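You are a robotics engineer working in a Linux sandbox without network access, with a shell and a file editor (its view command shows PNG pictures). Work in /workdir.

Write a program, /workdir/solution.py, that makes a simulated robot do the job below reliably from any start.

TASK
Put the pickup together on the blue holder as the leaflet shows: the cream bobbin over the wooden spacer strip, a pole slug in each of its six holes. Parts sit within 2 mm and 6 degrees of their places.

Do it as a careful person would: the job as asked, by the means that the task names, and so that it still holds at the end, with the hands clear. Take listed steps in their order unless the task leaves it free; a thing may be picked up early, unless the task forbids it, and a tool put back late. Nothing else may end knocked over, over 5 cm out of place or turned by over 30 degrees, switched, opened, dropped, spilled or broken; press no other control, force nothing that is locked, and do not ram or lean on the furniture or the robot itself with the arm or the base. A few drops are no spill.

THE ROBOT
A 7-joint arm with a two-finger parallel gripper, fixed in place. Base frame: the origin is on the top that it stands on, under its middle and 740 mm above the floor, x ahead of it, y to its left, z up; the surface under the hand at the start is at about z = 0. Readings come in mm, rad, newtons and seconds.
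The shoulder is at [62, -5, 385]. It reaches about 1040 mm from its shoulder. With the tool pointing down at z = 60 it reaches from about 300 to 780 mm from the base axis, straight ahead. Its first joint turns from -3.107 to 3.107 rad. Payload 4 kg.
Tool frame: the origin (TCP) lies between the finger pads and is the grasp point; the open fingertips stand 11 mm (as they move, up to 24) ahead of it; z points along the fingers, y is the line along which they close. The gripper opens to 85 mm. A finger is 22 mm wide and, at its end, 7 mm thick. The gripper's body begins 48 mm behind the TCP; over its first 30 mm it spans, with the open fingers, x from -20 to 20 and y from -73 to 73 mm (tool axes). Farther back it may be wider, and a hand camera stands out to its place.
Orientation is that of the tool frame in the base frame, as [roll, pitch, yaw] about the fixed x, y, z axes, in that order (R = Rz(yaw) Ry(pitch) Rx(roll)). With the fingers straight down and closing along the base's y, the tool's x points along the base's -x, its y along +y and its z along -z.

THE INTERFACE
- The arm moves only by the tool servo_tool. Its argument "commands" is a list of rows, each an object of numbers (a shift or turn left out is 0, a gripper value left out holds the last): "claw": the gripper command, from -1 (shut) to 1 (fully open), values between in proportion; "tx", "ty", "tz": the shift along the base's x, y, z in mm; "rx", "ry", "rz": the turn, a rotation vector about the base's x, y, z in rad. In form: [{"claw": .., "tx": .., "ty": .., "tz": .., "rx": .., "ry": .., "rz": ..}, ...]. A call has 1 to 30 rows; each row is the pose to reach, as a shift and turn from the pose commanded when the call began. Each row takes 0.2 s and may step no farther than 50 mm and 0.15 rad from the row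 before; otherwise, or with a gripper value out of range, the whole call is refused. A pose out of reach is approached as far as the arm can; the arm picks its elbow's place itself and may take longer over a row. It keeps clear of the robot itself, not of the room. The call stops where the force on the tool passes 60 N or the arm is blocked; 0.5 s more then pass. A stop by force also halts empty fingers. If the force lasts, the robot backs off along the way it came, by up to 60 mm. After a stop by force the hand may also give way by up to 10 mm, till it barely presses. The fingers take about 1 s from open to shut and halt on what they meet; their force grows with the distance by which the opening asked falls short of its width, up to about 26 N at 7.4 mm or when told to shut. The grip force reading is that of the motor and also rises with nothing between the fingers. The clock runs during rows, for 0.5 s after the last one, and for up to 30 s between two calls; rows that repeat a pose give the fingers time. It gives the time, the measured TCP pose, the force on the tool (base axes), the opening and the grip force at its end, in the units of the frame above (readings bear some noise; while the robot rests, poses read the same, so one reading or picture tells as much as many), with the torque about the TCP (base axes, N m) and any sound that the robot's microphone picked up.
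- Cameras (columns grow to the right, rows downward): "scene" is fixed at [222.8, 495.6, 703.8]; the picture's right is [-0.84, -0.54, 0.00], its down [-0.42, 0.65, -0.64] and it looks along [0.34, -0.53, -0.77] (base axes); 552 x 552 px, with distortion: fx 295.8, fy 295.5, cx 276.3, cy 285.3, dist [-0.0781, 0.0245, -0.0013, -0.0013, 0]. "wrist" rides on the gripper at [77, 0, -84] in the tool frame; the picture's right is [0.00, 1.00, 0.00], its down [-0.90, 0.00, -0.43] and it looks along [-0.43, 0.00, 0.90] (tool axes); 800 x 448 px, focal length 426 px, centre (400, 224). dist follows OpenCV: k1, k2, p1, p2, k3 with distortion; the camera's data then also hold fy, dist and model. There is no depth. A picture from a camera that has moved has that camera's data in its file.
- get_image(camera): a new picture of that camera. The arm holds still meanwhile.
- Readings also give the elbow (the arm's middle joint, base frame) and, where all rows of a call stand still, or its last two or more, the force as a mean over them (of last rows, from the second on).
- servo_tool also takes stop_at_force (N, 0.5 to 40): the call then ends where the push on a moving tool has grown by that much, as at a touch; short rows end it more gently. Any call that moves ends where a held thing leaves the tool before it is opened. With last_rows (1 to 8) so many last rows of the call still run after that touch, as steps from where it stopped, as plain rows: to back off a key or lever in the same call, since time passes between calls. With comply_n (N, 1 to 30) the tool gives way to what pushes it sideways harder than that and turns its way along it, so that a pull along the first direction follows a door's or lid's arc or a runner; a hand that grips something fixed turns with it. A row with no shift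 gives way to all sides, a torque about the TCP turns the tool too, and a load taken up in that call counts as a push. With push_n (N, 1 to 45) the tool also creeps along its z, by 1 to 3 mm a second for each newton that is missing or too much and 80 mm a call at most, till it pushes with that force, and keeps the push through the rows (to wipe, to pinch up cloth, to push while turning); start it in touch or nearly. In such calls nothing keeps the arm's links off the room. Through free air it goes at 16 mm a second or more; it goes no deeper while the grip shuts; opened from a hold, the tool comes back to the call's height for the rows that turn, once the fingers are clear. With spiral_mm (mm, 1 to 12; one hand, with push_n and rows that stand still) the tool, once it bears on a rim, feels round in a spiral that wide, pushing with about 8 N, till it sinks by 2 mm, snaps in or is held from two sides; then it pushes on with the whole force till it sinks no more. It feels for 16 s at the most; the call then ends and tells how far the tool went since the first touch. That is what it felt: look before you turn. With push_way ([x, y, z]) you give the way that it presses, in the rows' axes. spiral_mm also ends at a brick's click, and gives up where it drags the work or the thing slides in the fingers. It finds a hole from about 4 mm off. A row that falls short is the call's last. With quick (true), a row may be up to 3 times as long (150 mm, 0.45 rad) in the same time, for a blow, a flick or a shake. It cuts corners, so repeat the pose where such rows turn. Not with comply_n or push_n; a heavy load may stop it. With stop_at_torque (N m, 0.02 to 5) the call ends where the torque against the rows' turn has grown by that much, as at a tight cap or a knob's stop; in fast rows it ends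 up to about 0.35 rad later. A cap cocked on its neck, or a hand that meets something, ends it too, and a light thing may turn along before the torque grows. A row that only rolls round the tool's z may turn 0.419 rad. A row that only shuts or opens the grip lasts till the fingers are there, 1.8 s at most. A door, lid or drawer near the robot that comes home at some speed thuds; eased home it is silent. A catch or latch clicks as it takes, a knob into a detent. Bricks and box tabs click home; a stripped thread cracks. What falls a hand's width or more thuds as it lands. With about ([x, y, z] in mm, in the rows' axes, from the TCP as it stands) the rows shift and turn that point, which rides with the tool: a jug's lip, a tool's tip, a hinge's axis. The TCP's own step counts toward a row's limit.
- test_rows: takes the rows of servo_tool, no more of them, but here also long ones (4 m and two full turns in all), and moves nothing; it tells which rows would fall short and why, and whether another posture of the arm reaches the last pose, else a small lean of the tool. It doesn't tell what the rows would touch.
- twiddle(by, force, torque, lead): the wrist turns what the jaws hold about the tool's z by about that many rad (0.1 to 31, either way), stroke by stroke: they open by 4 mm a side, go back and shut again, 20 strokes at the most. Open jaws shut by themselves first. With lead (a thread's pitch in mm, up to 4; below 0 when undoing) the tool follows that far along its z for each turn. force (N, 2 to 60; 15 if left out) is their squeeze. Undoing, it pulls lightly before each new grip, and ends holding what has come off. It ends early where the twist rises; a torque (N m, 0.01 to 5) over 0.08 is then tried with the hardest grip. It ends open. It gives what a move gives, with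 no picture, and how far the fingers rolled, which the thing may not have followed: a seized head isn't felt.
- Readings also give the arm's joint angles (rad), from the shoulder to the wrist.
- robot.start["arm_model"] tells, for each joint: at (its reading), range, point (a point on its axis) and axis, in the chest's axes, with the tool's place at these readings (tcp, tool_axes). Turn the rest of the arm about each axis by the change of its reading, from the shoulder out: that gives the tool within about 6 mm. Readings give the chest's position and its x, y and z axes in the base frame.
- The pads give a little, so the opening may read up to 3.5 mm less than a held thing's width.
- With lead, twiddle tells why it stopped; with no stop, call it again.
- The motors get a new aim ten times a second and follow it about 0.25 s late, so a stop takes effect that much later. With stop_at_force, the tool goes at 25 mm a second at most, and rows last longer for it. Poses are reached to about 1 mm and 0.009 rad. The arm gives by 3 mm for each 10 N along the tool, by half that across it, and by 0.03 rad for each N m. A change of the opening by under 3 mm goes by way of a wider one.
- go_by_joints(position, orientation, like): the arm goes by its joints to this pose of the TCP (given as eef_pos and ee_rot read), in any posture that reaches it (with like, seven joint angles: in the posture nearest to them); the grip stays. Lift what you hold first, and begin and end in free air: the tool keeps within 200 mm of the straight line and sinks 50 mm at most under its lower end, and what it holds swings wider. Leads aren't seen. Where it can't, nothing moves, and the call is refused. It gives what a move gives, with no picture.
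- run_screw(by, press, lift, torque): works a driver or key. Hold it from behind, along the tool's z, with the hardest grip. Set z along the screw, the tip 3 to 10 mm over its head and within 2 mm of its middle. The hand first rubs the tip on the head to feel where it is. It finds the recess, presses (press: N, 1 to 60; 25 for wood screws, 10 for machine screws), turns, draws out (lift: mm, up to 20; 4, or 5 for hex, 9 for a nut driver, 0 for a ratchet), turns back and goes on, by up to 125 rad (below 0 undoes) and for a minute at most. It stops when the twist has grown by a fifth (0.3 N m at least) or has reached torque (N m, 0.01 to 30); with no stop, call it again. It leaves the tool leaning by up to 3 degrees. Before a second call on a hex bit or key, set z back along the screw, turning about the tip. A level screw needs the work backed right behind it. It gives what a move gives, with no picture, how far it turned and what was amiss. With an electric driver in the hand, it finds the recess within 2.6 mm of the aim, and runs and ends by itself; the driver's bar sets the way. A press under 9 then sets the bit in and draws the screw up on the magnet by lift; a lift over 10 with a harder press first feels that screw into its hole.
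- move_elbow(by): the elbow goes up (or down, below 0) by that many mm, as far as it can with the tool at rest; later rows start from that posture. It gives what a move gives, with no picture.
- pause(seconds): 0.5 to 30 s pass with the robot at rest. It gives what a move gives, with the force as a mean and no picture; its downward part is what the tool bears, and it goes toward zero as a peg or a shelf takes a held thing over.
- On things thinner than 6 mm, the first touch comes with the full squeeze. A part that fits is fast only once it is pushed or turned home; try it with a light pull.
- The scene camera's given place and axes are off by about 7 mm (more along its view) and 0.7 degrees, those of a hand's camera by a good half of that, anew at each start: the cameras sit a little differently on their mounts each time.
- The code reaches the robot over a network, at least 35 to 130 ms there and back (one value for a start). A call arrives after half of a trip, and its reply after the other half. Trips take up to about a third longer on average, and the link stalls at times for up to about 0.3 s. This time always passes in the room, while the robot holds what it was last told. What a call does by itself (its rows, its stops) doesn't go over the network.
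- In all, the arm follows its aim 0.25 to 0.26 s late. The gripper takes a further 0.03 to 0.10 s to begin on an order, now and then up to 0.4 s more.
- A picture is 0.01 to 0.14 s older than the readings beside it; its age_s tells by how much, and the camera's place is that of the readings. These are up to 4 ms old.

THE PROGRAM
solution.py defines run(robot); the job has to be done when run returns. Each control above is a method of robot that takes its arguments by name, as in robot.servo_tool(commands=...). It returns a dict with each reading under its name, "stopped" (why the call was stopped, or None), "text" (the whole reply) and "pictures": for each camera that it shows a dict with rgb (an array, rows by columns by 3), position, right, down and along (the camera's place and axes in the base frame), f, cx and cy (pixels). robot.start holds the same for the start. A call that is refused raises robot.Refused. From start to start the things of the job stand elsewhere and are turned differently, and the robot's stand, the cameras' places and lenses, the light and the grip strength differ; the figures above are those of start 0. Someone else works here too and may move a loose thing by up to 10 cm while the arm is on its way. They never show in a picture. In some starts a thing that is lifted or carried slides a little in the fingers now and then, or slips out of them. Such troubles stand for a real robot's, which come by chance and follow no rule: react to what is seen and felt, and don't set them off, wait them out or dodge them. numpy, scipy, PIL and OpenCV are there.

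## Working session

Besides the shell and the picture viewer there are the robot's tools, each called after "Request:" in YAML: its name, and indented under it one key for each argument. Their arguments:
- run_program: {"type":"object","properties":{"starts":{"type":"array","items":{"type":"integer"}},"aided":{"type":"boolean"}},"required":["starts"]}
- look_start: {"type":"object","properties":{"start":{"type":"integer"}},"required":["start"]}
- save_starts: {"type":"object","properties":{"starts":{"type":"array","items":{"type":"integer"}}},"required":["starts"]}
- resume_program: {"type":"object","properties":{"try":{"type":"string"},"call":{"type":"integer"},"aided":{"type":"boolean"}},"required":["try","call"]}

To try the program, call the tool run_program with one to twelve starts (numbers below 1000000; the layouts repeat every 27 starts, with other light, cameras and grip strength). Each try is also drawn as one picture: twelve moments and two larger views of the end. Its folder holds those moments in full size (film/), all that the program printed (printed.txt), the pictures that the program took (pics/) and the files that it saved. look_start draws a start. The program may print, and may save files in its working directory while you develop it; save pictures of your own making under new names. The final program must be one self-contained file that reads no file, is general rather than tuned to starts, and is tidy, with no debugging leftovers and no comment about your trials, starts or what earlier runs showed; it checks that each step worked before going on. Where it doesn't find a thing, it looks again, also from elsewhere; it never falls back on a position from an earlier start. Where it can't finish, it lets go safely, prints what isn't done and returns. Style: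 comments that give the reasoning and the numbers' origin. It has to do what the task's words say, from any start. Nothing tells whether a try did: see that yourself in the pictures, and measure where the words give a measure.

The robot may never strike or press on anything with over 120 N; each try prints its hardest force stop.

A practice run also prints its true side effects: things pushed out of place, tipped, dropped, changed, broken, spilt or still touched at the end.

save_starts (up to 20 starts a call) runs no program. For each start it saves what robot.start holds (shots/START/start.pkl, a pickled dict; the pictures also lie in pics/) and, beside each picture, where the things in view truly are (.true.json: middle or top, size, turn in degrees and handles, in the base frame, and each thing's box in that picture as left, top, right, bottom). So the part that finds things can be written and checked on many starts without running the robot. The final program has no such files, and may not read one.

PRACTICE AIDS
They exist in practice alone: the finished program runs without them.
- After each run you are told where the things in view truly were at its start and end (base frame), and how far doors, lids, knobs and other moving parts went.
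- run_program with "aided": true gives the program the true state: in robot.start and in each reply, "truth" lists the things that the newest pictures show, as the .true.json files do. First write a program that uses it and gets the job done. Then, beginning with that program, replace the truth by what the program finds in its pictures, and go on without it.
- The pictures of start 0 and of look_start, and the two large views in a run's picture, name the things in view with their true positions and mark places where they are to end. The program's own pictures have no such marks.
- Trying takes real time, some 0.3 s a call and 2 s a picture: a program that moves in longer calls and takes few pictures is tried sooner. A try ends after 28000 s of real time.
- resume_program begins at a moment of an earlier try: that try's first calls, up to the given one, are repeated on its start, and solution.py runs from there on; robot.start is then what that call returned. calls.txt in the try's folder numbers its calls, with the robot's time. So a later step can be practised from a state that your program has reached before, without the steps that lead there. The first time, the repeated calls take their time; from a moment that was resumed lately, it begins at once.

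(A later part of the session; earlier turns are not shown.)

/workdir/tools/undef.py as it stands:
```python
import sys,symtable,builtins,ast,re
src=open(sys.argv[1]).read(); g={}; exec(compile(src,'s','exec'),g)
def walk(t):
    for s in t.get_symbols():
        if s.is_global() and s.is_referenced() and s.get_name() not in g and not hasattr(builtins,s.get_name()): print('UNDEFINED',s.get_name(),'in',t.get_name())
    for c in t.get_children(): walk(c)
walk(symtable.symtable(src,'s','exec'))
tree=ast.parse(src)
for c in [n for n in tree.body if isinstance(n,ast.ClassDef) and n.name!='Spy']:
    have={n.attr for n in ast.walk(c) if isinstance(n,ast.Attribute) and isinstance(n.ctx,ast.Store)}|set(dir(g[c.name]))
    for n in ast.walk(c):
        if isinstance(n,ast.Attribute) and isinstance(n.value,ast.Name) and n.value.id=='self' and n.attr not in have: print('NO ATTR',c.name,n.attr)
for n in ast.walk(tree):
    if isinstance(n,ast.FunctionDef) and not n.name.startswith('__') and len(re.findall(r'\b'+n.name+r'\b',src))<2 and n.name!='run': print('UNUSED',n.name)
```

```bash
cd /workdir; ls; wc -l src/*.py; cat tools/mk.sh; grep -n "# DEV" src/*.py
```

```text
__pycache__
pics
runs
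shots
solution.py
src
start0
tools
    85 src/a_geom.py
   144 src/b_shape.py
   132 src/c_view.py
    57 src/d_fit.py
   204 src/e_hand.py
   124 src/f_parts.py
   142 src/g_bench.py
   150 src/h_holder.py
   154 src/i_terrain.py
   410 src/j_search.py
   321 src/k_plan.py
   518 src/l_job.py
  2441 total
#!/bin/bash
# mk.sh [extra file] -> solution.py
cd /workdir; cat src/*.py $@ > solution.py; python3 -m py_compile solution.py
python3 tools/undef.py solution.py
src/e_hand.py:192:            print(f"  elbow {now:.0f} of {most:.0f}", self.joints.round(1))  # DEV
src/j_search.py:384:        print(f"  stuck? {score:.2f}", (high - T)[:3, 3].round(1), filled(views, T))  # DEV
src/l_job.py:82:        print(f"  base {score:.2f}", f6(offset(base.pose, now)))  # DEV
src/l_job.py:97:        print(f"  refit {part.kind.name} {part.score:.2f}>{found.score:.2f} moved",  # DEV
src/l_job.py:98:              offset(part.pose, found.pose)[:3].round(1), f"lean {np.degrees(lean(found.pose)):.1f}", dev_true(self, found))  # DEV
src/l_job.py:111:            print("  search", len(views), [(p.middle.round(), round(p.score, 2)) for p in found])  # DEV
src/l_job.py:171:        print(f"  sighted {score:.2f}", (shift @ plan.tool[:3, :3]).round(2), "tool off", offset(plan.tool, view.tool)[:3].round(2))  # DEV
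src/l_job.py:199:        print(f"  shut {hand.width:.1f}", hand.reply["wrist_force"])  # DEV
src/l_job.py:202:        print(f"  grip {hand.width:.1f} for {plan.width:.1f}")  # DEV
src/l_job.py:220:            better = 0  # DEV
src/l_job.py:221:            slid = found  # DEV
src/l_job.py:230:        print(f"  in hand {score:.2f}", f6(offset(T, found)), f"| {better:.2f}", f6(offset(T, slid)), dev_true(self, Part(self.carried.kind, found, 0), view.tool))  # DEV
src/l_job.py:265:            print("  put", peck, (hand.pose[:3, 3] - T[:3, 3]).round(2), hand.stopped is not None, f"lift {plan.lift:.1f}", hand.reply["wrist_force"])  # DEV
src/l_job.py:289:        print("  centre", astray.round(2))  # DEV
src/l_job.py:292:            print("  centred", (apply(inv(holder) @ self.hand.pose @ self.held, SLUG.middle)[:2] - [x, y] + astray).round(2), self.hand.stopped is not None)  # DEV
src/l_job.py:306:        print("  drag", shift.round(1), T is not None)  # DEV
src/l_job.py:313:        print(f"  felt {height - flush:.2f}")  # DEV
src/l_job.py:353:                print(f"== {kind.name} call {self.hand.robot.calls} t {self.hand.reply['clock']:.0f}")  # DEV
src/l_job.py:416:        if plan: print(f"  plan cost {plan.cost:.2f} goal {plan.goal.cost} w {plan.width:.1f} open {plan.opening:.1f} tip", apply(inv(plan.held), [0, 0, tip_ahead(plan.width)]).round(1), f"lift {plan.lift:.1f} lean {np.degrees(np.arccos(min(1, -plan.tool[2, 2]))):.0f}")  # DEV
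src/l_job.py:425:        if np.linalg.norm(offset(goal, T)[:3]) < 30: print("  miss", f6(offset(goal, T)))  # DEV
src/l_job.py:460:        print([(p.kind.name, round(float(p.score), 2)) for p in self.parts])  # DEV
src/l_job.py:490:                print(f"  last {part.kind.name} {score:.2f}", f6(offset(part.pose, T)), f6(offset(self.bench.holder, T)))  # DEV
```

```bash
cd /workdir; cat src/a_geom.py src/b_shape.py src/c_view.py
```

```text
from contextlib import suppress
from copy import copy
from functools import cached_property

import cv2
import numpy as np
from scipy import ndimage
from scipy.spatial.transform import Rotation

UP = np.array([0.0, 0.0, 1.0])


# ---------------------------------------------------------------------------------------------
# Poses are 4 x 4 matrices in mm.
# ---------------------------------------------------------------------------------------------

def pose(place=(0, 0, 0), turn=None):
    T = np.eye(4)
    T[:3, 3] = place
    if turn is not None:
        T[:3, :3] = turn
    return T


def rot(vector):
    return Rotation.from_rotvec(np.asarray(vector, float)).as_matrix()


def rotvec(R):
    return Rotation.from_matrix(R[:3, :3]).as_rotvec()


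def rot_x(angle):
    return rot([angle, 0, 0])


def rot_y(angle):
    return rot([0, angle, 0])


def rot_z(angle):
    return rot([0, 0, angle])


def inv(T):
    return pose(-T[:3, :3].T @ T[:3, 3], T[:3, :3].T)


def apply(T, points):
    return np.asarray(points, float) @ T[:3, :3].T + T[:3, 3]


def nudge(T, step):
    """T shifted by step[:3] and turned by step[3:], both in its own axes."""
    return T @ pose(step[:3], rot(step[3:]))


def offset(A, B):
    """The step for which nudge(A, step) is B."""
    D = inv(A) @ B
    return np.r_[D[:3, 3], rotvec(D)]


def unit(v):
    v = np.asarray(v, float)
    return v / (np.linalg.norm(v, axis=-1, keepdims=True) + 1e-12)


def wrap(angle):
    return (angle + np.pi) % (2 * np.pi) - np.pi


def swing(a, b):
    """The least turn that takes the direction a to the direction b."""
    axis = np.cross(a, b)
    return rot(unit(axis) * np.arctan2(np.linalg.norm(axis), np.dot(a, b)))


def heading(T):
    return np.arctan2(T[1, 0], T[0, 0])


def lean(T):
    """Angle between a thing's own z and the vertical."""
    return np.arccos(np.clip(T[2, 2], -1, 1))


# ---------------------------------------------------------------------------------------------
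# Shapes: wire models whose edges are matched with the edges in the pictures.
# ---------------------------------------------------------------------------------------------

class Shape:
    """A thing made of upright prisms. It knows its edges and what its solids hide."""

    PLANES = 14  # every solid is kept as this many half spaces, so that all are tested at once

    def __init__(self, spacing=2.0):
        self.spacing = spacing
        self.edges = np.zeros((0, 14))  # point, tangent, both faces' normals, weight, wall height
        self.rounds = []                # upright round walls, whose outline depends on the view
        self.solids = np.zeros((0, self.PLANES, 4))
        self.prisms = []                # the corners of each solid

    def _edge(self, points, tangents, normal_a, normal_b, weight, height):
        columns = np.broadcast_arrays(points, tangents, normal_a, normal_b)
        rows = np.c_[np.hstack(columns), np.tile([weight, height], (len(points), 1))]
        self.edges = np.vstack([self.edges, rows])

    def line(self, a, b, normal_a, normal_b, weight, height):
        a, b = np.asarray(a, float), np.asarray(b, float)
        count = int(np.linalg.norm(b - a) / self.spacing + 0.73)
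        if count and weight:
            share = (np.arange(count)[:, None] + 0.5) / count
            self._edge(a + share * (b - a), unit(b - a), np.asarray(normal_a, float),
                       np.asarray(normal_b, float), weight, height)
        return self

    def _arc(self, x, y, z, radius, start, span, face, weight, height):
        count = max(10, int(radius * span / self.spacing + 0.73))
        angle = start + span * (np.arange(count) + 0.5) / count
        out = np.c_[np.cos(angle), np.sin(angle), 0 * angle]
        if weight:
            self._edge([x, y, z] + radius * out, np.cross(UP, out), face * UP,
                       out if height else face * UP, weight, height)

    def prism(self, outline, z0, z1):
        """A solid without edges; outline: the corners of a convex polygon, anticlockwise."""
        outline = np.asarray(outline, float)
        normals = unit((np.roll(outline, -1, 0) - outline) @ [[0, -1], [1, 0]])
        planes = np.c_[normals, np.zeros(len(normals)), (normals * outline).sum(1)]
        planes = np.vstack([planes, [0, 0, -1, -z0]] + [[0, 0, 1, z1]] * self.PLANES)
        self.solids = np.concatenate([self.solids, planes[None, :self.PLANES]])
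        self.prisms.append(np.array([(x, y, z) for z in (z0, z1) for x, y in outline]))
        return self

    @cached_property
    def skin(self):
        """Points about 1 mm apart along the edges of the solids."""
        lines = []
        for corners in self.prisms:
            low, high = np.split(corners, 2)
            for a, b in zip(np.vstack([low, high, low]),
                            np.vstack([np.roll(low, 1, 0), np.roll(high, 1, 0), high])):
                lines.append(np.linspace(a, b, int(np.linalg.norm(b - a)) + 1, endpoint=False))
        return np.vstack(lines)

    def box(self, xs, ys, zs, top=1.0, foot=1.0):
        (x0, x1), (y0, y1), (z0, z1) = sorted(xs), sorted(ys), zs
        outline = [(x0, y0), (x1, y0), (x1, y1), (x0, y1)]
        walls = [(0, -1, 0), (1, 0, 0), (0, 1, 0), (-1, 0, 0)]
        for k in range(4):
            a, b = outline[k], outline[(k + 1) % 4]
            self.line((*a, z1), (*b, z1), UP, walls[k], top, z1 - z0)
            self.line((*a, z0), (*b, z0), -UP, walls[k], foot, z1 - z0)
            self.line((*a, z0), (*a, z1), walls[k - 1], walls[k], foot, z1 - z0)
        self.prism(outline, z0, z1)
        return self

    def stadium(self, half, radius, zs, top=1.0, foot=1.0, wall=0.0):
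        """A bar with half round ends, whose middles lie at x = +-half."""
        for z, face, weight in ((zs[1], 1, top), (zs[0], -1, foot)):
            for s in (1, -1):
                self.line((-half, s * radius, z), (half, s * radius, z), face * UP, (0, s, 0),
                          weight, zs[1] - zs[0])
                self._arc(s * half, 0, z, radius, -s * np.pi / 2, np.pi, face, weight,
                          zs[1] - zs[0])
        if wall:
            self.rounds += [(s * half, 0, radius, *zs, s, wall) for s in (1, -1)]
        angle = np.linspace(-np.pi / 2, np.pi / 2, 6)
        end = np.c_[half + radius * np.cos(angle), radius * np.sin(angle)]
        self.prism(np.vstack([end, -end]), *zs)
        return self

    def peg(self, x, y, radius, zs, wall=1.0):
        self.rounds.append((x, y, radius, *zs, 0, wall))
        angle = np.arange(8) * np.pi / 4
        self.prism(np.c_[x + radius * np.cos(angle), y + radius * np.sin(angle)], *zs)
        return self

    def ring(self, x, y, z, radius, face=1, weight=1.0, height=0.0):
        """A circle on a face that looks up (1) or down (-1): a hole's rim, or a peg's so high."""
        self._arc(x, y, z, radius, 0, 2 * np.pi, face, weight, height)
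        return self

    def outline(self, eye, blur):
        """Points, tangents and weights of the edges that an eye (given in own axes) sees.

        An edge inside the outline is left out where its wall looks narrower than the blur (mm):
        the search would take the wall's other edge for it.
        """
        points, tangents, normal_a, normal_b, weight, height = np.split(
            self.edges, [3, 6, 9, 12, 13], axis=1)
        to_eye = unit(eye - points)
        facing = np.c_[(normal_a * to_eye).sum(1), (normal_b * to_eye).sum(1)]
        inner = (facing.min(1) > 0) & (height[:, 0] > 0)
        seen = (facing.max(1) > 0) & ~(inner & (height[:, 0] * facing[:, 1] < blur))
        rows = [np.c_[points, tangents, weight][seen]]
        for x, y, radius, z0, z1, end, weight in self.rounds:
            far = np.hypot(eye[0] - x, eye[1] - y)
            if far < 1.5 * radius:
                continue
            count = max(2, int((z1 - z0) / min(self.spacing, 1.5) + 0.73))
            z = z0 + (z1 - z0) * (np.arange(count) + 0.5) / count
            for s in (1, -1):
                angle = np.arctan2(eye[1] - y, eye[0] - x) + s * np.arccos(radius / far)
                if end * np.cos(angle) >= 0:
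                    row = np.tile([x + radius * np.cos(angle), y + radius * np.sin(angle), 0,
                                   0, 0, 1, weight], (count, 1))
                    row[:, 2] = z
                    rows.append(row)
        rows = np.vstack(rows)
        rows = rows[~self.hides(rows[:, :3], eye)]
        return rows[:, :3], rows[:, 3:6], rows[:, 6]

    def hides(self, points, eye, grow=-0.1):
        """Whether a solid, grown by so much, lies between each point and the eye (own axes)."""
        normals, limits = self.solids[..., :3], self.solids[..., 3] + grow
        room = limits - np.tensordot(points, normals, (1, 2))
        rate = room - (limits - normals @ eye)
        with np.errstate(divide="ignore", invalid="ignore"):
            at = room / rate
        enters = np.where(rate < 0, at, 0).max(2).clip(0)
        leaves = np.where(rate > 0, at, np.where((rate == 0) & (room < 0), -1, 1)).min(2)
        return (enters < leaves.clip(None, 1)).any(1)

    def distance(self, points):
        """About how far the points (own axes) lie outside the solids; below 0 inside."""
        beyond = np.tensordot(points, self.solids[..., :3], (1, 2)) - self.solids[..., 3]
        return beyond.max(2).min(1)


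# ---------------------------------------------------------------------------------------------
# Pictures of the hand camera, and the fit of a shape's pose to their edges.
# ---------------------------------------------------------------------------------------------

class View:
    """A picture of the hand camera. Its place is the given one times the mount's error."""

    def __init__(self, picture, hand):
        self.rgb = np.ascontiguousarray(picture["rgb"], np.uint8)
        axes = np.array([picture["right"], picture["down"], picture["along"]], float).T
        self.given = pose(picture["position"], Rotation.from_matrix(axes).as_matrix())
        self.f = picture["f"]
        self.centre = np.array([picture["cx"], picture["cy"]], float) - 0.5
        self.size = np.array(self.rgb.shape[1::-1])
        self.hand = hand
        self.width = hand.width
        self.fingers = gripper_shape(hand.width)
        self.bare = None

    @cached_property
    def image(self):
        return cv2.GaussianBlur(self.rgb.astype(np.float32) / 255, (0, 0), 0.6)

    @cached_property
    def unhidden(self):
        """1 where the fingers leave the picture free."""
        mask = np.ones(self.rgb.shape[:2], np.float32)
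        for corners in self.fingers.prisms:
            hull = cv2.convexHull(self.project(apply(self.tool, corners))[0].astype(np.int32))
            cv2.polylines(cv2.fillConvexPoly(mask, hull, 0), [hull], True, 0, 9)
        return mask

    @property
    def tool(self):
        """The tool's pose; steadier than the pose among the readings."""
        return self.given @ inv(CAMERA)

    @property
    def camera(self):
        return self.given @ self.hand.mount_error

    @property
    def eye(self):
        return self.camera[:3, 3]

    def project(self, points):
        """Pixels and depths of points of the base frame."""
        local = apply(inv(self.camera), points)
        depth = np.maximum(local[..., 2], 1e-3)
        return self.centre + self.f * local[..., :2] / depth[..., None], depth

    def inside(self, pixels, margin=2):
        return ((pixels > margin) & (pixels < self.size - 1 - margin)).all(-1)

    def shows(self, points):
        """Pixels of points, and whether each is in the picture and clear of the fingers."""
        pixels, depth = self.project(points)
        shown = self.inside(pixels) & (depth > 30)
        shown[shown] = sample(self.unhidden, pixels[shown]) > 0.5
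        return pixels, shown

    def rays(self, pixels):
        local = np.c_[(np.atleast_2d(pixels) - self.centre) / self.f,
                      np.ones(len(np.atleast_2d(pixels)))]
        return unit(local @ self.camera[:3, :3].T)


def sample(image, pixels):
    """Bilinear values of an image at pixels of any array shape."""
    flat = pixels.reshape(-1, 2).astype(np.float32)
    count = len(flat)
    flat = np.vstack([flat, np.zeros((-count % 1024, 2), np.float32)]).reshape(-1, 1024, 2)
    if not count:
        return np.zeros(pixels.shape[:-1] + image.shape[2:], image.dtype)
    values = cv2.remap(image, flat, None, cv2.INTER_LINEAR, borderMode=cv2.BORDER_REPLICATE)
    return values.reshape(-1, *image.shape[2:])[:count].reshape(pixels.shape[:-1] + image.shape[2:])


def edges_in_view(view, shape, T, others=(), reach=1.5):
    """The shape's visible edge points: own and camera coordinates, pixels, normals, weights."""
    camera = view.camera
    to_camera = inv(camera) @ T
    points, tangents, weights = shape.outline(inv(to_camera)[:3, 3],
                                              (reach + 3) * abs(to_camera[2, 3]) / view.f)
    local = apply(to_camera, points)
    depth = np.maximum(local[:, 2:], 1.0)
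    pixels = view.centre + view.f * local[:, :2] / depth
    along = tangents @ to_camera[:3, :3].T
    along = along[:, :2] - local[:, :2] / depth * along[:, 2:]
    # An edge that points at the camera is only a dot.
    keep = view.inside(pixels, 3) & (local[:, 2] > 30) & (np.linalg.norm(along, axis=1) > 0.2)
    for other, place in (*others, (view.fingers, view.tool)):
        keep[keep] = ~other.hides(apply(inv(place) @ T, points[keep]),
                                  apply(inv(place), camera[:3, 3]))
    normals = unit(along) @ [[0, 1], [-1, 0]]
    return points[keep], local[keep], pixels[keep], normals[keep], weights[keep]


def find_edges(view, pixels, normals, reach):
    """Looks along each normal for the colour step that is strong and near.

    Gives its distance in pixels and a weight from 0 (none) to 1 (a clear step).
    """
    steps = np.arange(-np.ceil(reach) - 1.5, np.ceil(reach) + 1.51, 0.5)
    line = pixels[:, None] + steps[:, None] * normals[:, None]
    aside = 0.8 * (normals @ [[0, 1], [-1, 0]])[:, None]
    colours = sum(sample(view.image, line + k * aside) for k in (-1, 0, 1)) / 3
    slope = np.linalg.norm(colours[:, 2:] - colours[:, :-2], axis=2)
    left, middle, right = slope[:, :-2], slope[:, 1:-1], slope[:, 2:]
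    # Steps count in proportion to the light there; wood grain stays under about 0.04 a pixel.
    contrast = middle / (colours[:, 2:-2].mean(2) + 0.2)
    clear = contrast ** 2 / (contrast ** 2 + 0.1 ** 2)
    merit = np.sqrt(clear * np.minimum(contrast, 0.5)) * np.exp(-(steps[2:-2] / reach) ** 2)
    merit[(middle < left) | (middle <= right)] = 0
    row, best = np.arange(len(pixels)), merit.argmax(1)
    left, middle, right = left[row, best], middle[row, best], right[row, best]
    fine = 0.25 * (right - left) / np.maximum(2 * middle - left - right, 1e-6)
    found = merit[row, best] > 0
    return np.where(found, steps[2:-2][best] + fine, 0), clear[row, best] * found


def edge_terms(view, shape, T, reach, others=()):
    """Misses (pixels), weights and their derivatives by a nudge of the thing and of the mount."""
    points, local, pixels, normals, weights = edges_in_view(view, shape, T, others, reach)
    miss, clear = find_edges(view, pixels, normals, reach)
    by_local = np.c_[normals, -(normals * local[:, :2]).sum(1) / local[:, 2]]
    by_local *= view.f / local[:, 2:]
    by_own = by_local @ (inv(view.camera) @ T)[:3, :3]
    return (miss, weights, clear, np.c_[by_own, np.cross(points, by_own)],
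            -np.c_[by_local, np.cross(local, by_local)])
```

```bash
cd /workdir; cat src/d_fit.py src/e_hand.py src/f_parts.py
```

```text
def fit(shape, T, views, reaches=(6, 4, 3, 2, 1.5, 1.5), others=(), prior=None, spread=None):
    """Moves the pose T till the shape's edges lie on those of the pictures.

    reaches: how far (pixels) edges are looked for, round by round. prior and spread: a pose
    that is expected, and how far (mm and rad, own axes) the thing may be from it.
    """
    prior = T if prior is None else prior
    # Misses of neighbouring edge points go together, so that each counts as 1 pixel of error.
    pull = np.diag(1 / np.square(np.r_[10, 10, 10, 0.5, 0.5, 0.5] if spread is None else spread))
    for reach in reaches:
        normal, right = pull.copy(), pull @ offset(T, prior)
        for view in views:
            miss, weights, clear, by_thing, _ = edge_terms(view, shape, T, reach, others)
            weights = weights * clear / (1 + (miss / (0.35 * reach)) ** 2)
            normal += by_thing.T @ (by_thing * weights[:, None])
            right += by_thing.T @ (weights * miss)
        T = nudge(T, np.linalg.solve(normal, right))
    return T


def match(shape, T, views, others=(), least=12):
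    """The share of the shape's edges, 0 to 1, that the pictures show where they should be."""
    found = total = 0.0
    for view in views:
        _, _, pixels, normals, weights = edges_in_view(view, shape, T, others)
        miss, clear = find_edges(view, pixels, normals, 1.5)
        found += (weights * clear * np.exp(-(miss / 1.0) ** 2)).sum()
        total += weights.sum()
    return found / max(total, least)


def calibrate(hand, shape, T, views, reaches, spread):
    """Fits the camera's mount error together with the pose of a thing that stands still.

    The pictures have to come from several sides, since only a turn of the hand tells the two
    apart. The mount is off by about 4 mm and 0.007 rad. The thing alone leaves up to 1 mm of error
    to the side, just where it matters: at the fingers. A picture of the shut fingers removes it.
    """
    prior = T
    pull = np.diag(1 / np.square(np.r_[spread, 4, 4, 4, 0.007, 0.007, 0.007]))
    for reach in reaches:
        normal = pull.copy()
        right = pull @ np.r_[offset(T, prior), offset(hand.mount_error, np.eye(4))]
        for view in views:
            seen = (SHUT_FINGERS, view.tool) if view.width < 1 else (shape, T)
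            miss, weights, clear, by_thing, by_mount = edge_terms(view, *seen, reach)
            weights = weights * clear / (1 + (miss / (0.35 * reach)) ** 2)
            both = np.c_[by_thing, by_mount]
            if view.width < 1:
                both *= [0, 0, 0, 0, 0, 0, 1, 0, 0, 0, 1, 1]
            normal += both.T @ (both * weights[:, None])
            right += both.T @ (weights * miss)
        step = np.linalg.solve(normal, right)
        T, hand.mount_error = nudge(T, step[:6]), nudge(hand.mount_error, step[6:])
    return T


# ---------------------------------------------------------------------------------------------
# The arm and its hand.
# ---------------------------------------------------------------------------------------------

# The hand camera's nominal place in the tool frame, as the pictures' data give it.
CAMERA = pose([76.85, 0, -85.3], rot_y(np.radians(-25.5)) @ rot_z(np.pi / 2))
# From arm_model: shoulder, lengths of upper arm and forearm, wrist joint to TCP.
SHOULDER = np.array([60.0, 0.0, 385.0])
UPPER_ARM, FOREARM, WRIST = 421.0, 314.0, 309.5
POINT_DOWN = np.diag([-1.0, 1.0, -1.0])
OPEN = 85.0


class Setback(Exception):
    """A step didn't work out."""


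def tip_ahead(width):
    """How far the fingertips stand ahead of the TCP at an opening (felt on a flat top)."""
    return np.interp(width, [0, 8, 21, 32, 42, 53, 64, 75, 85],
                     [24.2, 24.4, 24.2, 23.6, 22.5, 20.7, 18.1, 14.8, 11.0])


def gripper_shape(width):
    """Pads, fingers and links in the tool frame, outlined from the hand camera's pictures."""
    shape, tip, inner = Shape(), tip_ahead(width), width / 2
    for s in (1, -1):
        shape.box((-11.3, 11.3), (s * (inner - 0.4), s * (inner + 7.5)), (tip - 38, tip + 0.4))
        shape.box((-11, 11), (s * (inner + 7), s * (inner + 14)), (tip - 20, tip - 6), 0, 0)
        shape.box((-13, 13), (s * (inner + 2), s * (inner + 20)), (tip - 48, tip - 18), 0, 0)
        shape.box((-20, 20), (s * (inner + 1), s * 75), (tip - 75, tip - 40), 0, 0)
    return shape


def shut_fingers():
    """The outer edges of the fingertips' light faces, weighted to count more than all else."""
    shape = Shape(0.5)
    for y in (5.7, -5.7):
        shape.line((11.5, y, 4), (11.5, y, 18), (1, 0, 0), (1, 0, 0), 30, 0)
    return shape


SHUT_FINGERS = shut_fingers()


def tool_turn(yaw, tilt=(0.0, 0.0)):
    """The tool turned by yaw about the vertical, then tilted by a level rotation vector."""
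    return rot([*tilt, 0]) @ rot_z(yaw) @ POINT_DOWN


def yaw_and_tilt(T):
    tilt = swing(-UP, T[:3, 2])
    return heading(tilt.T @ T[:3, :3] @ POINT_DOWN), rotvec(tilt)[:2]


def wrist_of(T):
    return T[:3, 3] - WRIST * T[:3, 2] - SHOULDER


def bearing(T):
    """The direction from the shoulder to the wrist, seen from above."""
    wrist = wrist_of(T)
    return np.arctan2(wrist[1], wrist[0])


def spin_of(T):
    """About the last joint's angle: 0 with the camera away from the robot, +-pi toward it."""
    return wrap(yaw_and_tilt(T)[0] - bearing(T) + np.pi)


def reachable(T, spare=12.0):
    """Whether the arm gets there with so many mm of its length to spare."""
    wrist = wrist_of(T)
    far = np.linalg.norm(wrist)
    if not 250 + spare < far < UPPER_ARM + FOREARM - spare:
        return False
    bend = np.arccos((far ** 2 + FOREARM ** 2 - UPPER_ARM ** 2) / (2 * far * FOREARM))
    forearm = rot(unit(np.cross(UP, wrist)) * bend) @ wrist / far
    return forearm @ T[:3, 2] > np.cos(1.95)   # the sixth joint ends at 2.04 rad


def way(A, B, pace=40.0, laps=0):
    """Poses from A to B, one for each row, eased in and out; laps are full turns on top."""
    (yaw, tilt), (_, tilt_b) = yaw_and_tilt(A), yaw_and_tilt(B)
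    turn = wrap(spin_of(B) - spin_of(A)) + wrap(bearing(B) - bearing(A)) + 2 * np.pi * laps
    shift = B[:3, 3] - A[:3, 3]
    count = int(np.ceil(max(np.linalg.norm(shift) / pace, abs(turn) / 0.115, 1e-6)))
    while True:
        share = np.arange(count + 1) / count
        share -= 0.2 * np.sin(2 * np.pi * share) / (2 * np.pi)
        poses = [pose(A[:3, 3] + s * shift, tool_turn(yaw + s * turn, tilt + s * (tilt_b - tilt)))
                 for s in share]
        # A row may turn by 0.15 rad.
        most = max(np.linalg.norm(offset(*pair)[3:]) for pair in zip(poses, poses[1:]))
        if most < 0.14:
            return poses[1:]
        count = int(count * most / 0.14) + 1


def shifted(T, shift):
    return pose(T[:3, 3] + shift, T[:3, :3])


class Hand:
    """Moves the tool to poses of the base frame and keeps the newest readings."""

    def __init__(self, robot):
        self.robot = robot
        self.mount_error = np.eye(4)
        self.read(robot.start)

    def read(self, reply):
        self.pose = pose(reply["eef_pos"], Rotation.from_euler("xyz", reply["ee_rot"]).as_matrix())
        self.joints = np.array(reply["joint angles"], float)
        self.width = reply["width"]
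        self.stopped = reply["stopped"]
        self.reply = reply

    def look(self):
        view = View(self.robot.get_image(camera="wrist")["pictures"]["wrist"], self)
        self.pose = view.tool
        return view

    def spin_at(self, T):
        """About the last joint's angle at T, if it turns the short way from here."""
        return self.joints[6] + wrap(spin_of(T) - spin_of(self.pose))

    def rows(self, poses):
        steps = [np.r_[T[:3, 3] - self.pose[:3, 3], rotvec(T[:3, :3] @ self.pose[:3, :3].T)]
                 for T in poses]
        return [dict(zip(("tx", "ty", "tz", "rx", "ry", "rz"), map(float, step)))
                for step in steps]

    def servo(self, rows, **options):
        try:
            self.read(self.robot.servo_tool(commands=rows, **options))
        except self.robot.Refused as refusal:
            raise Setback(str(refusal)) from refusal

    def follow(self, poses, tend_elbow=True):
        """Through free air along the poses. Tells whether the tool got to the last one."""
        while poses:
            # Rows are turns from the call's start, so that one call has to stay under half a turn.
            poses = way(self.pose, poses[0], 48) + poses[1:]
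            count = int(np.ceil(len(poses) / np.ceil(len(poses) / 21)))
            ahead, poses = poses[:count], poses[count:]
            self.servo(self.rows(ahead))
            miss = offset(self.pose, ahead[-1])
            if self.stopped or np.linalg.norm(miss[:3]) > 5 or np.linalg.norm(miss[3:]) > 0.03:
                return False
            if tend_elbow:
                self.lift_elbow()
        return True

    def go(self, T, pace=40.0):
        return self.follow(way(self.pose, T, pace), False)

    def feel(self, shift, step=1.0, force=2.5):
        """Moves by a shift in short rows till the tool touches something; tells whether it did.

        A plain call draws a fresh offset of about 0.5 mm; a complying one keeps the last.
        """
        count = max(1, int(round(np.linalg.norm(shift) / step)))
        for part in np.array_split(np.arange(count), -(-count // 30)):
            poses = [shifted(self.pose, np.multiply(shift, (k + 1) / count))
                     for k in range(len(part))]
            self.servo(self.rows(poses), stop_at_force=force, comply_n=15)
            if self.stopped:
                return True
        return False

    def rub(self, shift, force=4.0):
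        """Draws the tool along by a level shift while it presses down."""
        count = int(np.linalg.norm(shift) / 1.5) + 1
        shares = np.r_[0, 0, np.arange(1, count + 1) / count, 1, 1, 1]
        self.servo(self.rows([shifted(self.pose, share * shift) for share in shares]), push_n=force)

    def grip(self, width):
        claw = float(np.clip(width / (OPEN / 2) - 1, -1, 1))
        self.servo([{"claw": claw}])

    def lift_elbow(self):
        """Left to itself, the elbow drifts sideways and down, to where the leaflets stand."""
        wrist = wrist_of(self.pose)
        far = np.linalg.norm(wrist)
        along = (UPPER_ARM ** 2 - FOREARM ** 2 + far ** 2) / (2 * far)
        most = np.sqrt(max(UPPER_ARM ** 2 - along ** 2, 0)) * np.hypot(*wrist[:2]) / far
        now = self.reply["elbow"][2] - SHOULDER[2] - along * wrist[2] / far
        if now < 0.6 * most - 15:
            print(f"  elbow {now:.0f} of {most:.0f}", self.joints.round(1))  # DEV
            with suppress(self.robot.Refused):
                self.read(self.robot.move_elbow(by=float(0.9 * most - now)))

    def untwist(self):
        """Takes the arm by its joints to a posture like the one it began in; the tool stays."""
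        like = np.array(self.robot.start["joint angles"], float)
        like[0] += bearing(self.pose) - np.arctan2(*self.robot.start["eef_pos"][1::-1])
        like[6] = spin_of(self.pose)
        with suppress(self.robot.Refused):
            self.read(self.robot.go_by_joints(
                position=self.pose[:3, 3].tolist(), like=like.tolist(),
                orientation=Rotation.from_matrix(self.pose[:3, :3]).as_euler("xyz").tolist()))


# ---------------------------------------------------------------------------------------------
# The parts. All sizes were measured with the hand camera, by fitting these models to close
# pictures from several sides. Each part's origin is the middle of its underside, x its long way.
# ---------------------------------------------------------------------------------------------

BOARD_TOP = 8.7
HOLDER_TOP = 16.0
PIN_X, PIN_Y = 31.0, 9.6                  # the baseplate's four brass pins
PLATE_TOP = 10.0
HOLE_XS = 10.0 * (np.arange(6) - 2.5)     # a bobbin's poles
SLUG_RADIUS, SLUG_LENGTH = 2.4, 14.0


def holder_shape():
    # Its edges are bevelled, so that they show 0.3 mm inside the 112 x 60 mm block.
    shape = Shape(3.0).box((-55.7, 55.7), (-29.7, 29.7), (0, HOLDER_TOP), foot=0.5)
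    for s in (1, -1):
        shape.peg(s * 41, 0, 1.9, (HOLDER_TOP, HOLDER_TOP + 5))
    return shape


def board_shape():
    """What is fixed round the holder, in its frame: board, brown rack and four wooden rests."""
    shape = Shape(6.0).box((-210, 210), (-90, 90), (-BOARD_TOP, 0), 0.3, 0)
    shape.box((85, 195), (-73, 3), (0, 4))
    for x in (-163, -117):
        for y in (64, 22):
            shape.box((x - 3, x + 3), (y - 11, y + 11), (0, 8), 0.3, 0)
    return shape


def baseplate_shape():
    """The dark keeper bar lies on its -y side."""
    shape = Shape().box((-35.1, 35.1), (-18.9, 18.9), (PLATE_TOP - 1.5, PLATE_TOP))
    shape.box((-34.9, 34.9), (-12.7, -6.6), (PLATE_TOP, PLATE_TOP + 3.9))
    for s in (1, -1):
        shape.box((s * 35, s * 47.4), (-6.9, 6.9), (0, 1.9))
        shape.box((s * 33.5, s * 35), (-6.9, 6.9), (0, PLATE_TOP - 1.5), 0, 0)
        shape.ring(s * 41, 0, 1.9, 2.6)
        shape.box((s * 29, s * 32.5), (-4.9, 4.9), (PLATE_TOP, PLATE_TOP + 3), 0.6, 0.2)
        shape.peg(s * PIN_X, PIN_Y, 1.3, (PLATE_TOP, 21))
        shape.peg(s * PIN_X, -PIN_Y, 1.3, (PLATE_TOP + 3.9, 21))
    return shape


def spacer_shape():
    shape = Shape().box((-35, 35), (-3.1, 3.1), (0, 4))
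    for s in (1, -1):
        shape.ring(s * PIN_X, 0, 4, 1.87).ring(s * PIN_X, 0, 0, 1.87, -1)
    return shape


def magnet_shape():
    return Shape().box((-27.95, 27.95), (-6, 6), (0, 3.9))


def bobbin_shape(screws):
    shape = Shape().stadium(26.65, 9.25, (11, 12)).stadium(26.65, 9.25, (0, 1), 0.5, 0.5)
    shape.stadium(26.65, 8.6, (1, 11), 0, 0, wall=1)
    for z, face in ((12, 1), (0, -1)):
        for x in (PIN_X, -PIN_X):
            shape.ring(x, 0, z, 1.75, face, 0.4 if screws else 1)
        for x in HOLE_XS:
            if not screws:
                shape.ring(x, 0, z, 2.6, face)
            elif face > 0:
                shape.ring(x, 0, 13.4, 2.6).peg(x, 0, 2.4, (12, 13.3), wall=0)
    return shape


def slug_shape():
    shape = Shape(1.2).peg(0, 0, SLUG_RADIUS, (0.3, SLUG_LENGTH - 0.4))
    shape.ring(0, 0, SLUG_LENGTH - 0.3, 2.3, 1, height=SLUG_LENGTH)
    return shape.ring(0, 0, 0.3, 2.3, -1, height=SLUG_LENGTH)


class Kind:
    """What there is to know about a sort of part.

    tints: ranges of the colours it shows, as they differ from the wood's (see tints()).
    turns: the turns after which it is the same part. entry: how high over its seat it first can
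    catch on something. drop: from how high it may be let go, being guided the rest of the way.
    least: the likeness (see likeness()) that close pictures give it, and not its look-alikes.
    """

    def __init__(self, name, shape, size, tints, turns, entry, drop, least):
        self.name, self.shape, self.size, self.tints = name, shape, np.array(size), tints
        self.turns = [pose(self.middle - R @ self.middle, R) for R in turns]
        self.entry, self.drop, self.least = entry, drop, least

    @property
    def middle(self):
        return self.size[2] / 2 * UP


GREY = ((-0.3, -0.05), (-0.5, -0.09), (-1.2, 1))
PALE = ((-0.3, -0.01), (-0.5, -0.15), (-0.6, 1))        # a small grey spot, blurred with wood
DARK = ((-0.3, -0.03), (-0.5, -0.2), (-3, -0.5))
SHEEN = ((-0.3, 0.01), (-0.5, -0.07), (-3, -0.85))      # a dark face that mirrors the wood a little
SLATE = ((-0.3, -0.07), (-0.5, -0.2), (-0.5, -0.1))     # or the lamp
MIRROR = ((-0.1, 0.01), (-0.1, 0.05), (-1, -0.6))       # leaning sheet metal shows the wood, darker
CREAM = ((-0.3, -0.06), (-0.5, -0.07), (0, 1))          # bright light bleaches it to white
DULL = ((-0.1, -0.04), (-0.1, 0.02), (-0.5, 0))         # cream that faces away from the lamp
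RED_WOOD = ((0.3, 0.52), (-0.08, 0.15), (-1.1, -0.2))
GREEN = ((-0.75, -0.45), (-0.1, 0.1), (-3, 1))
COPPER = ((0.3, 1.2), (0.1, 1), (-2, 0.2))
END_FOR_END = [np.eye(3), rot_z(np.pi)]
ANY_WAY = END_FOR_END + [rot_x(np.pi), rot_y(np.pi)]

HOLDER, BOARD = holder_shape(), board_shape()
BASEPLATE = Kind("baseplate", baseplate_shape(), (76, 38, 10), [GREY, MIRROR], [np.eye(3)],
                 6, 3, 0.26)
SPACER = Kind("spacer strip", spacer_shape(), (70, 6.2, 4), [RED_WOOD], ANY_WAY, 12, 6, 0.33)
MAGNET = Kind("magnet", magnet_shape(), (56, 12, 3.9), [DARK, SHEEN, SLATE], ANY_WAY,
              4, 4.4, 0.42)
BLACK = Kind("black bobbin", bobbin_shape(True), (70, 18.5, 12), [DARK, COPPER], END_FOR_END,
             8, 4, 0.28)
WHITE = Kind("cream bobbin", bobbin_shape(False), (70, 18.5, 12), [CREAM, DULL, COPPER], ANY_WAY,
             12, 6.5, 0.33)
SLUG = Kind("pole slug", slug_shape(), (4.8, 4.8, SLUG_LENGTH), [GREY, PALE],
            [np.eye(3), rot_x(np.pi)], 12, 8.5, 0.21)
HOLDER_KIND = Kind("holder", HOLDER, (112, 60, HOLDER_TOP), [], END_FOR_END, 0, 0, 0)
```

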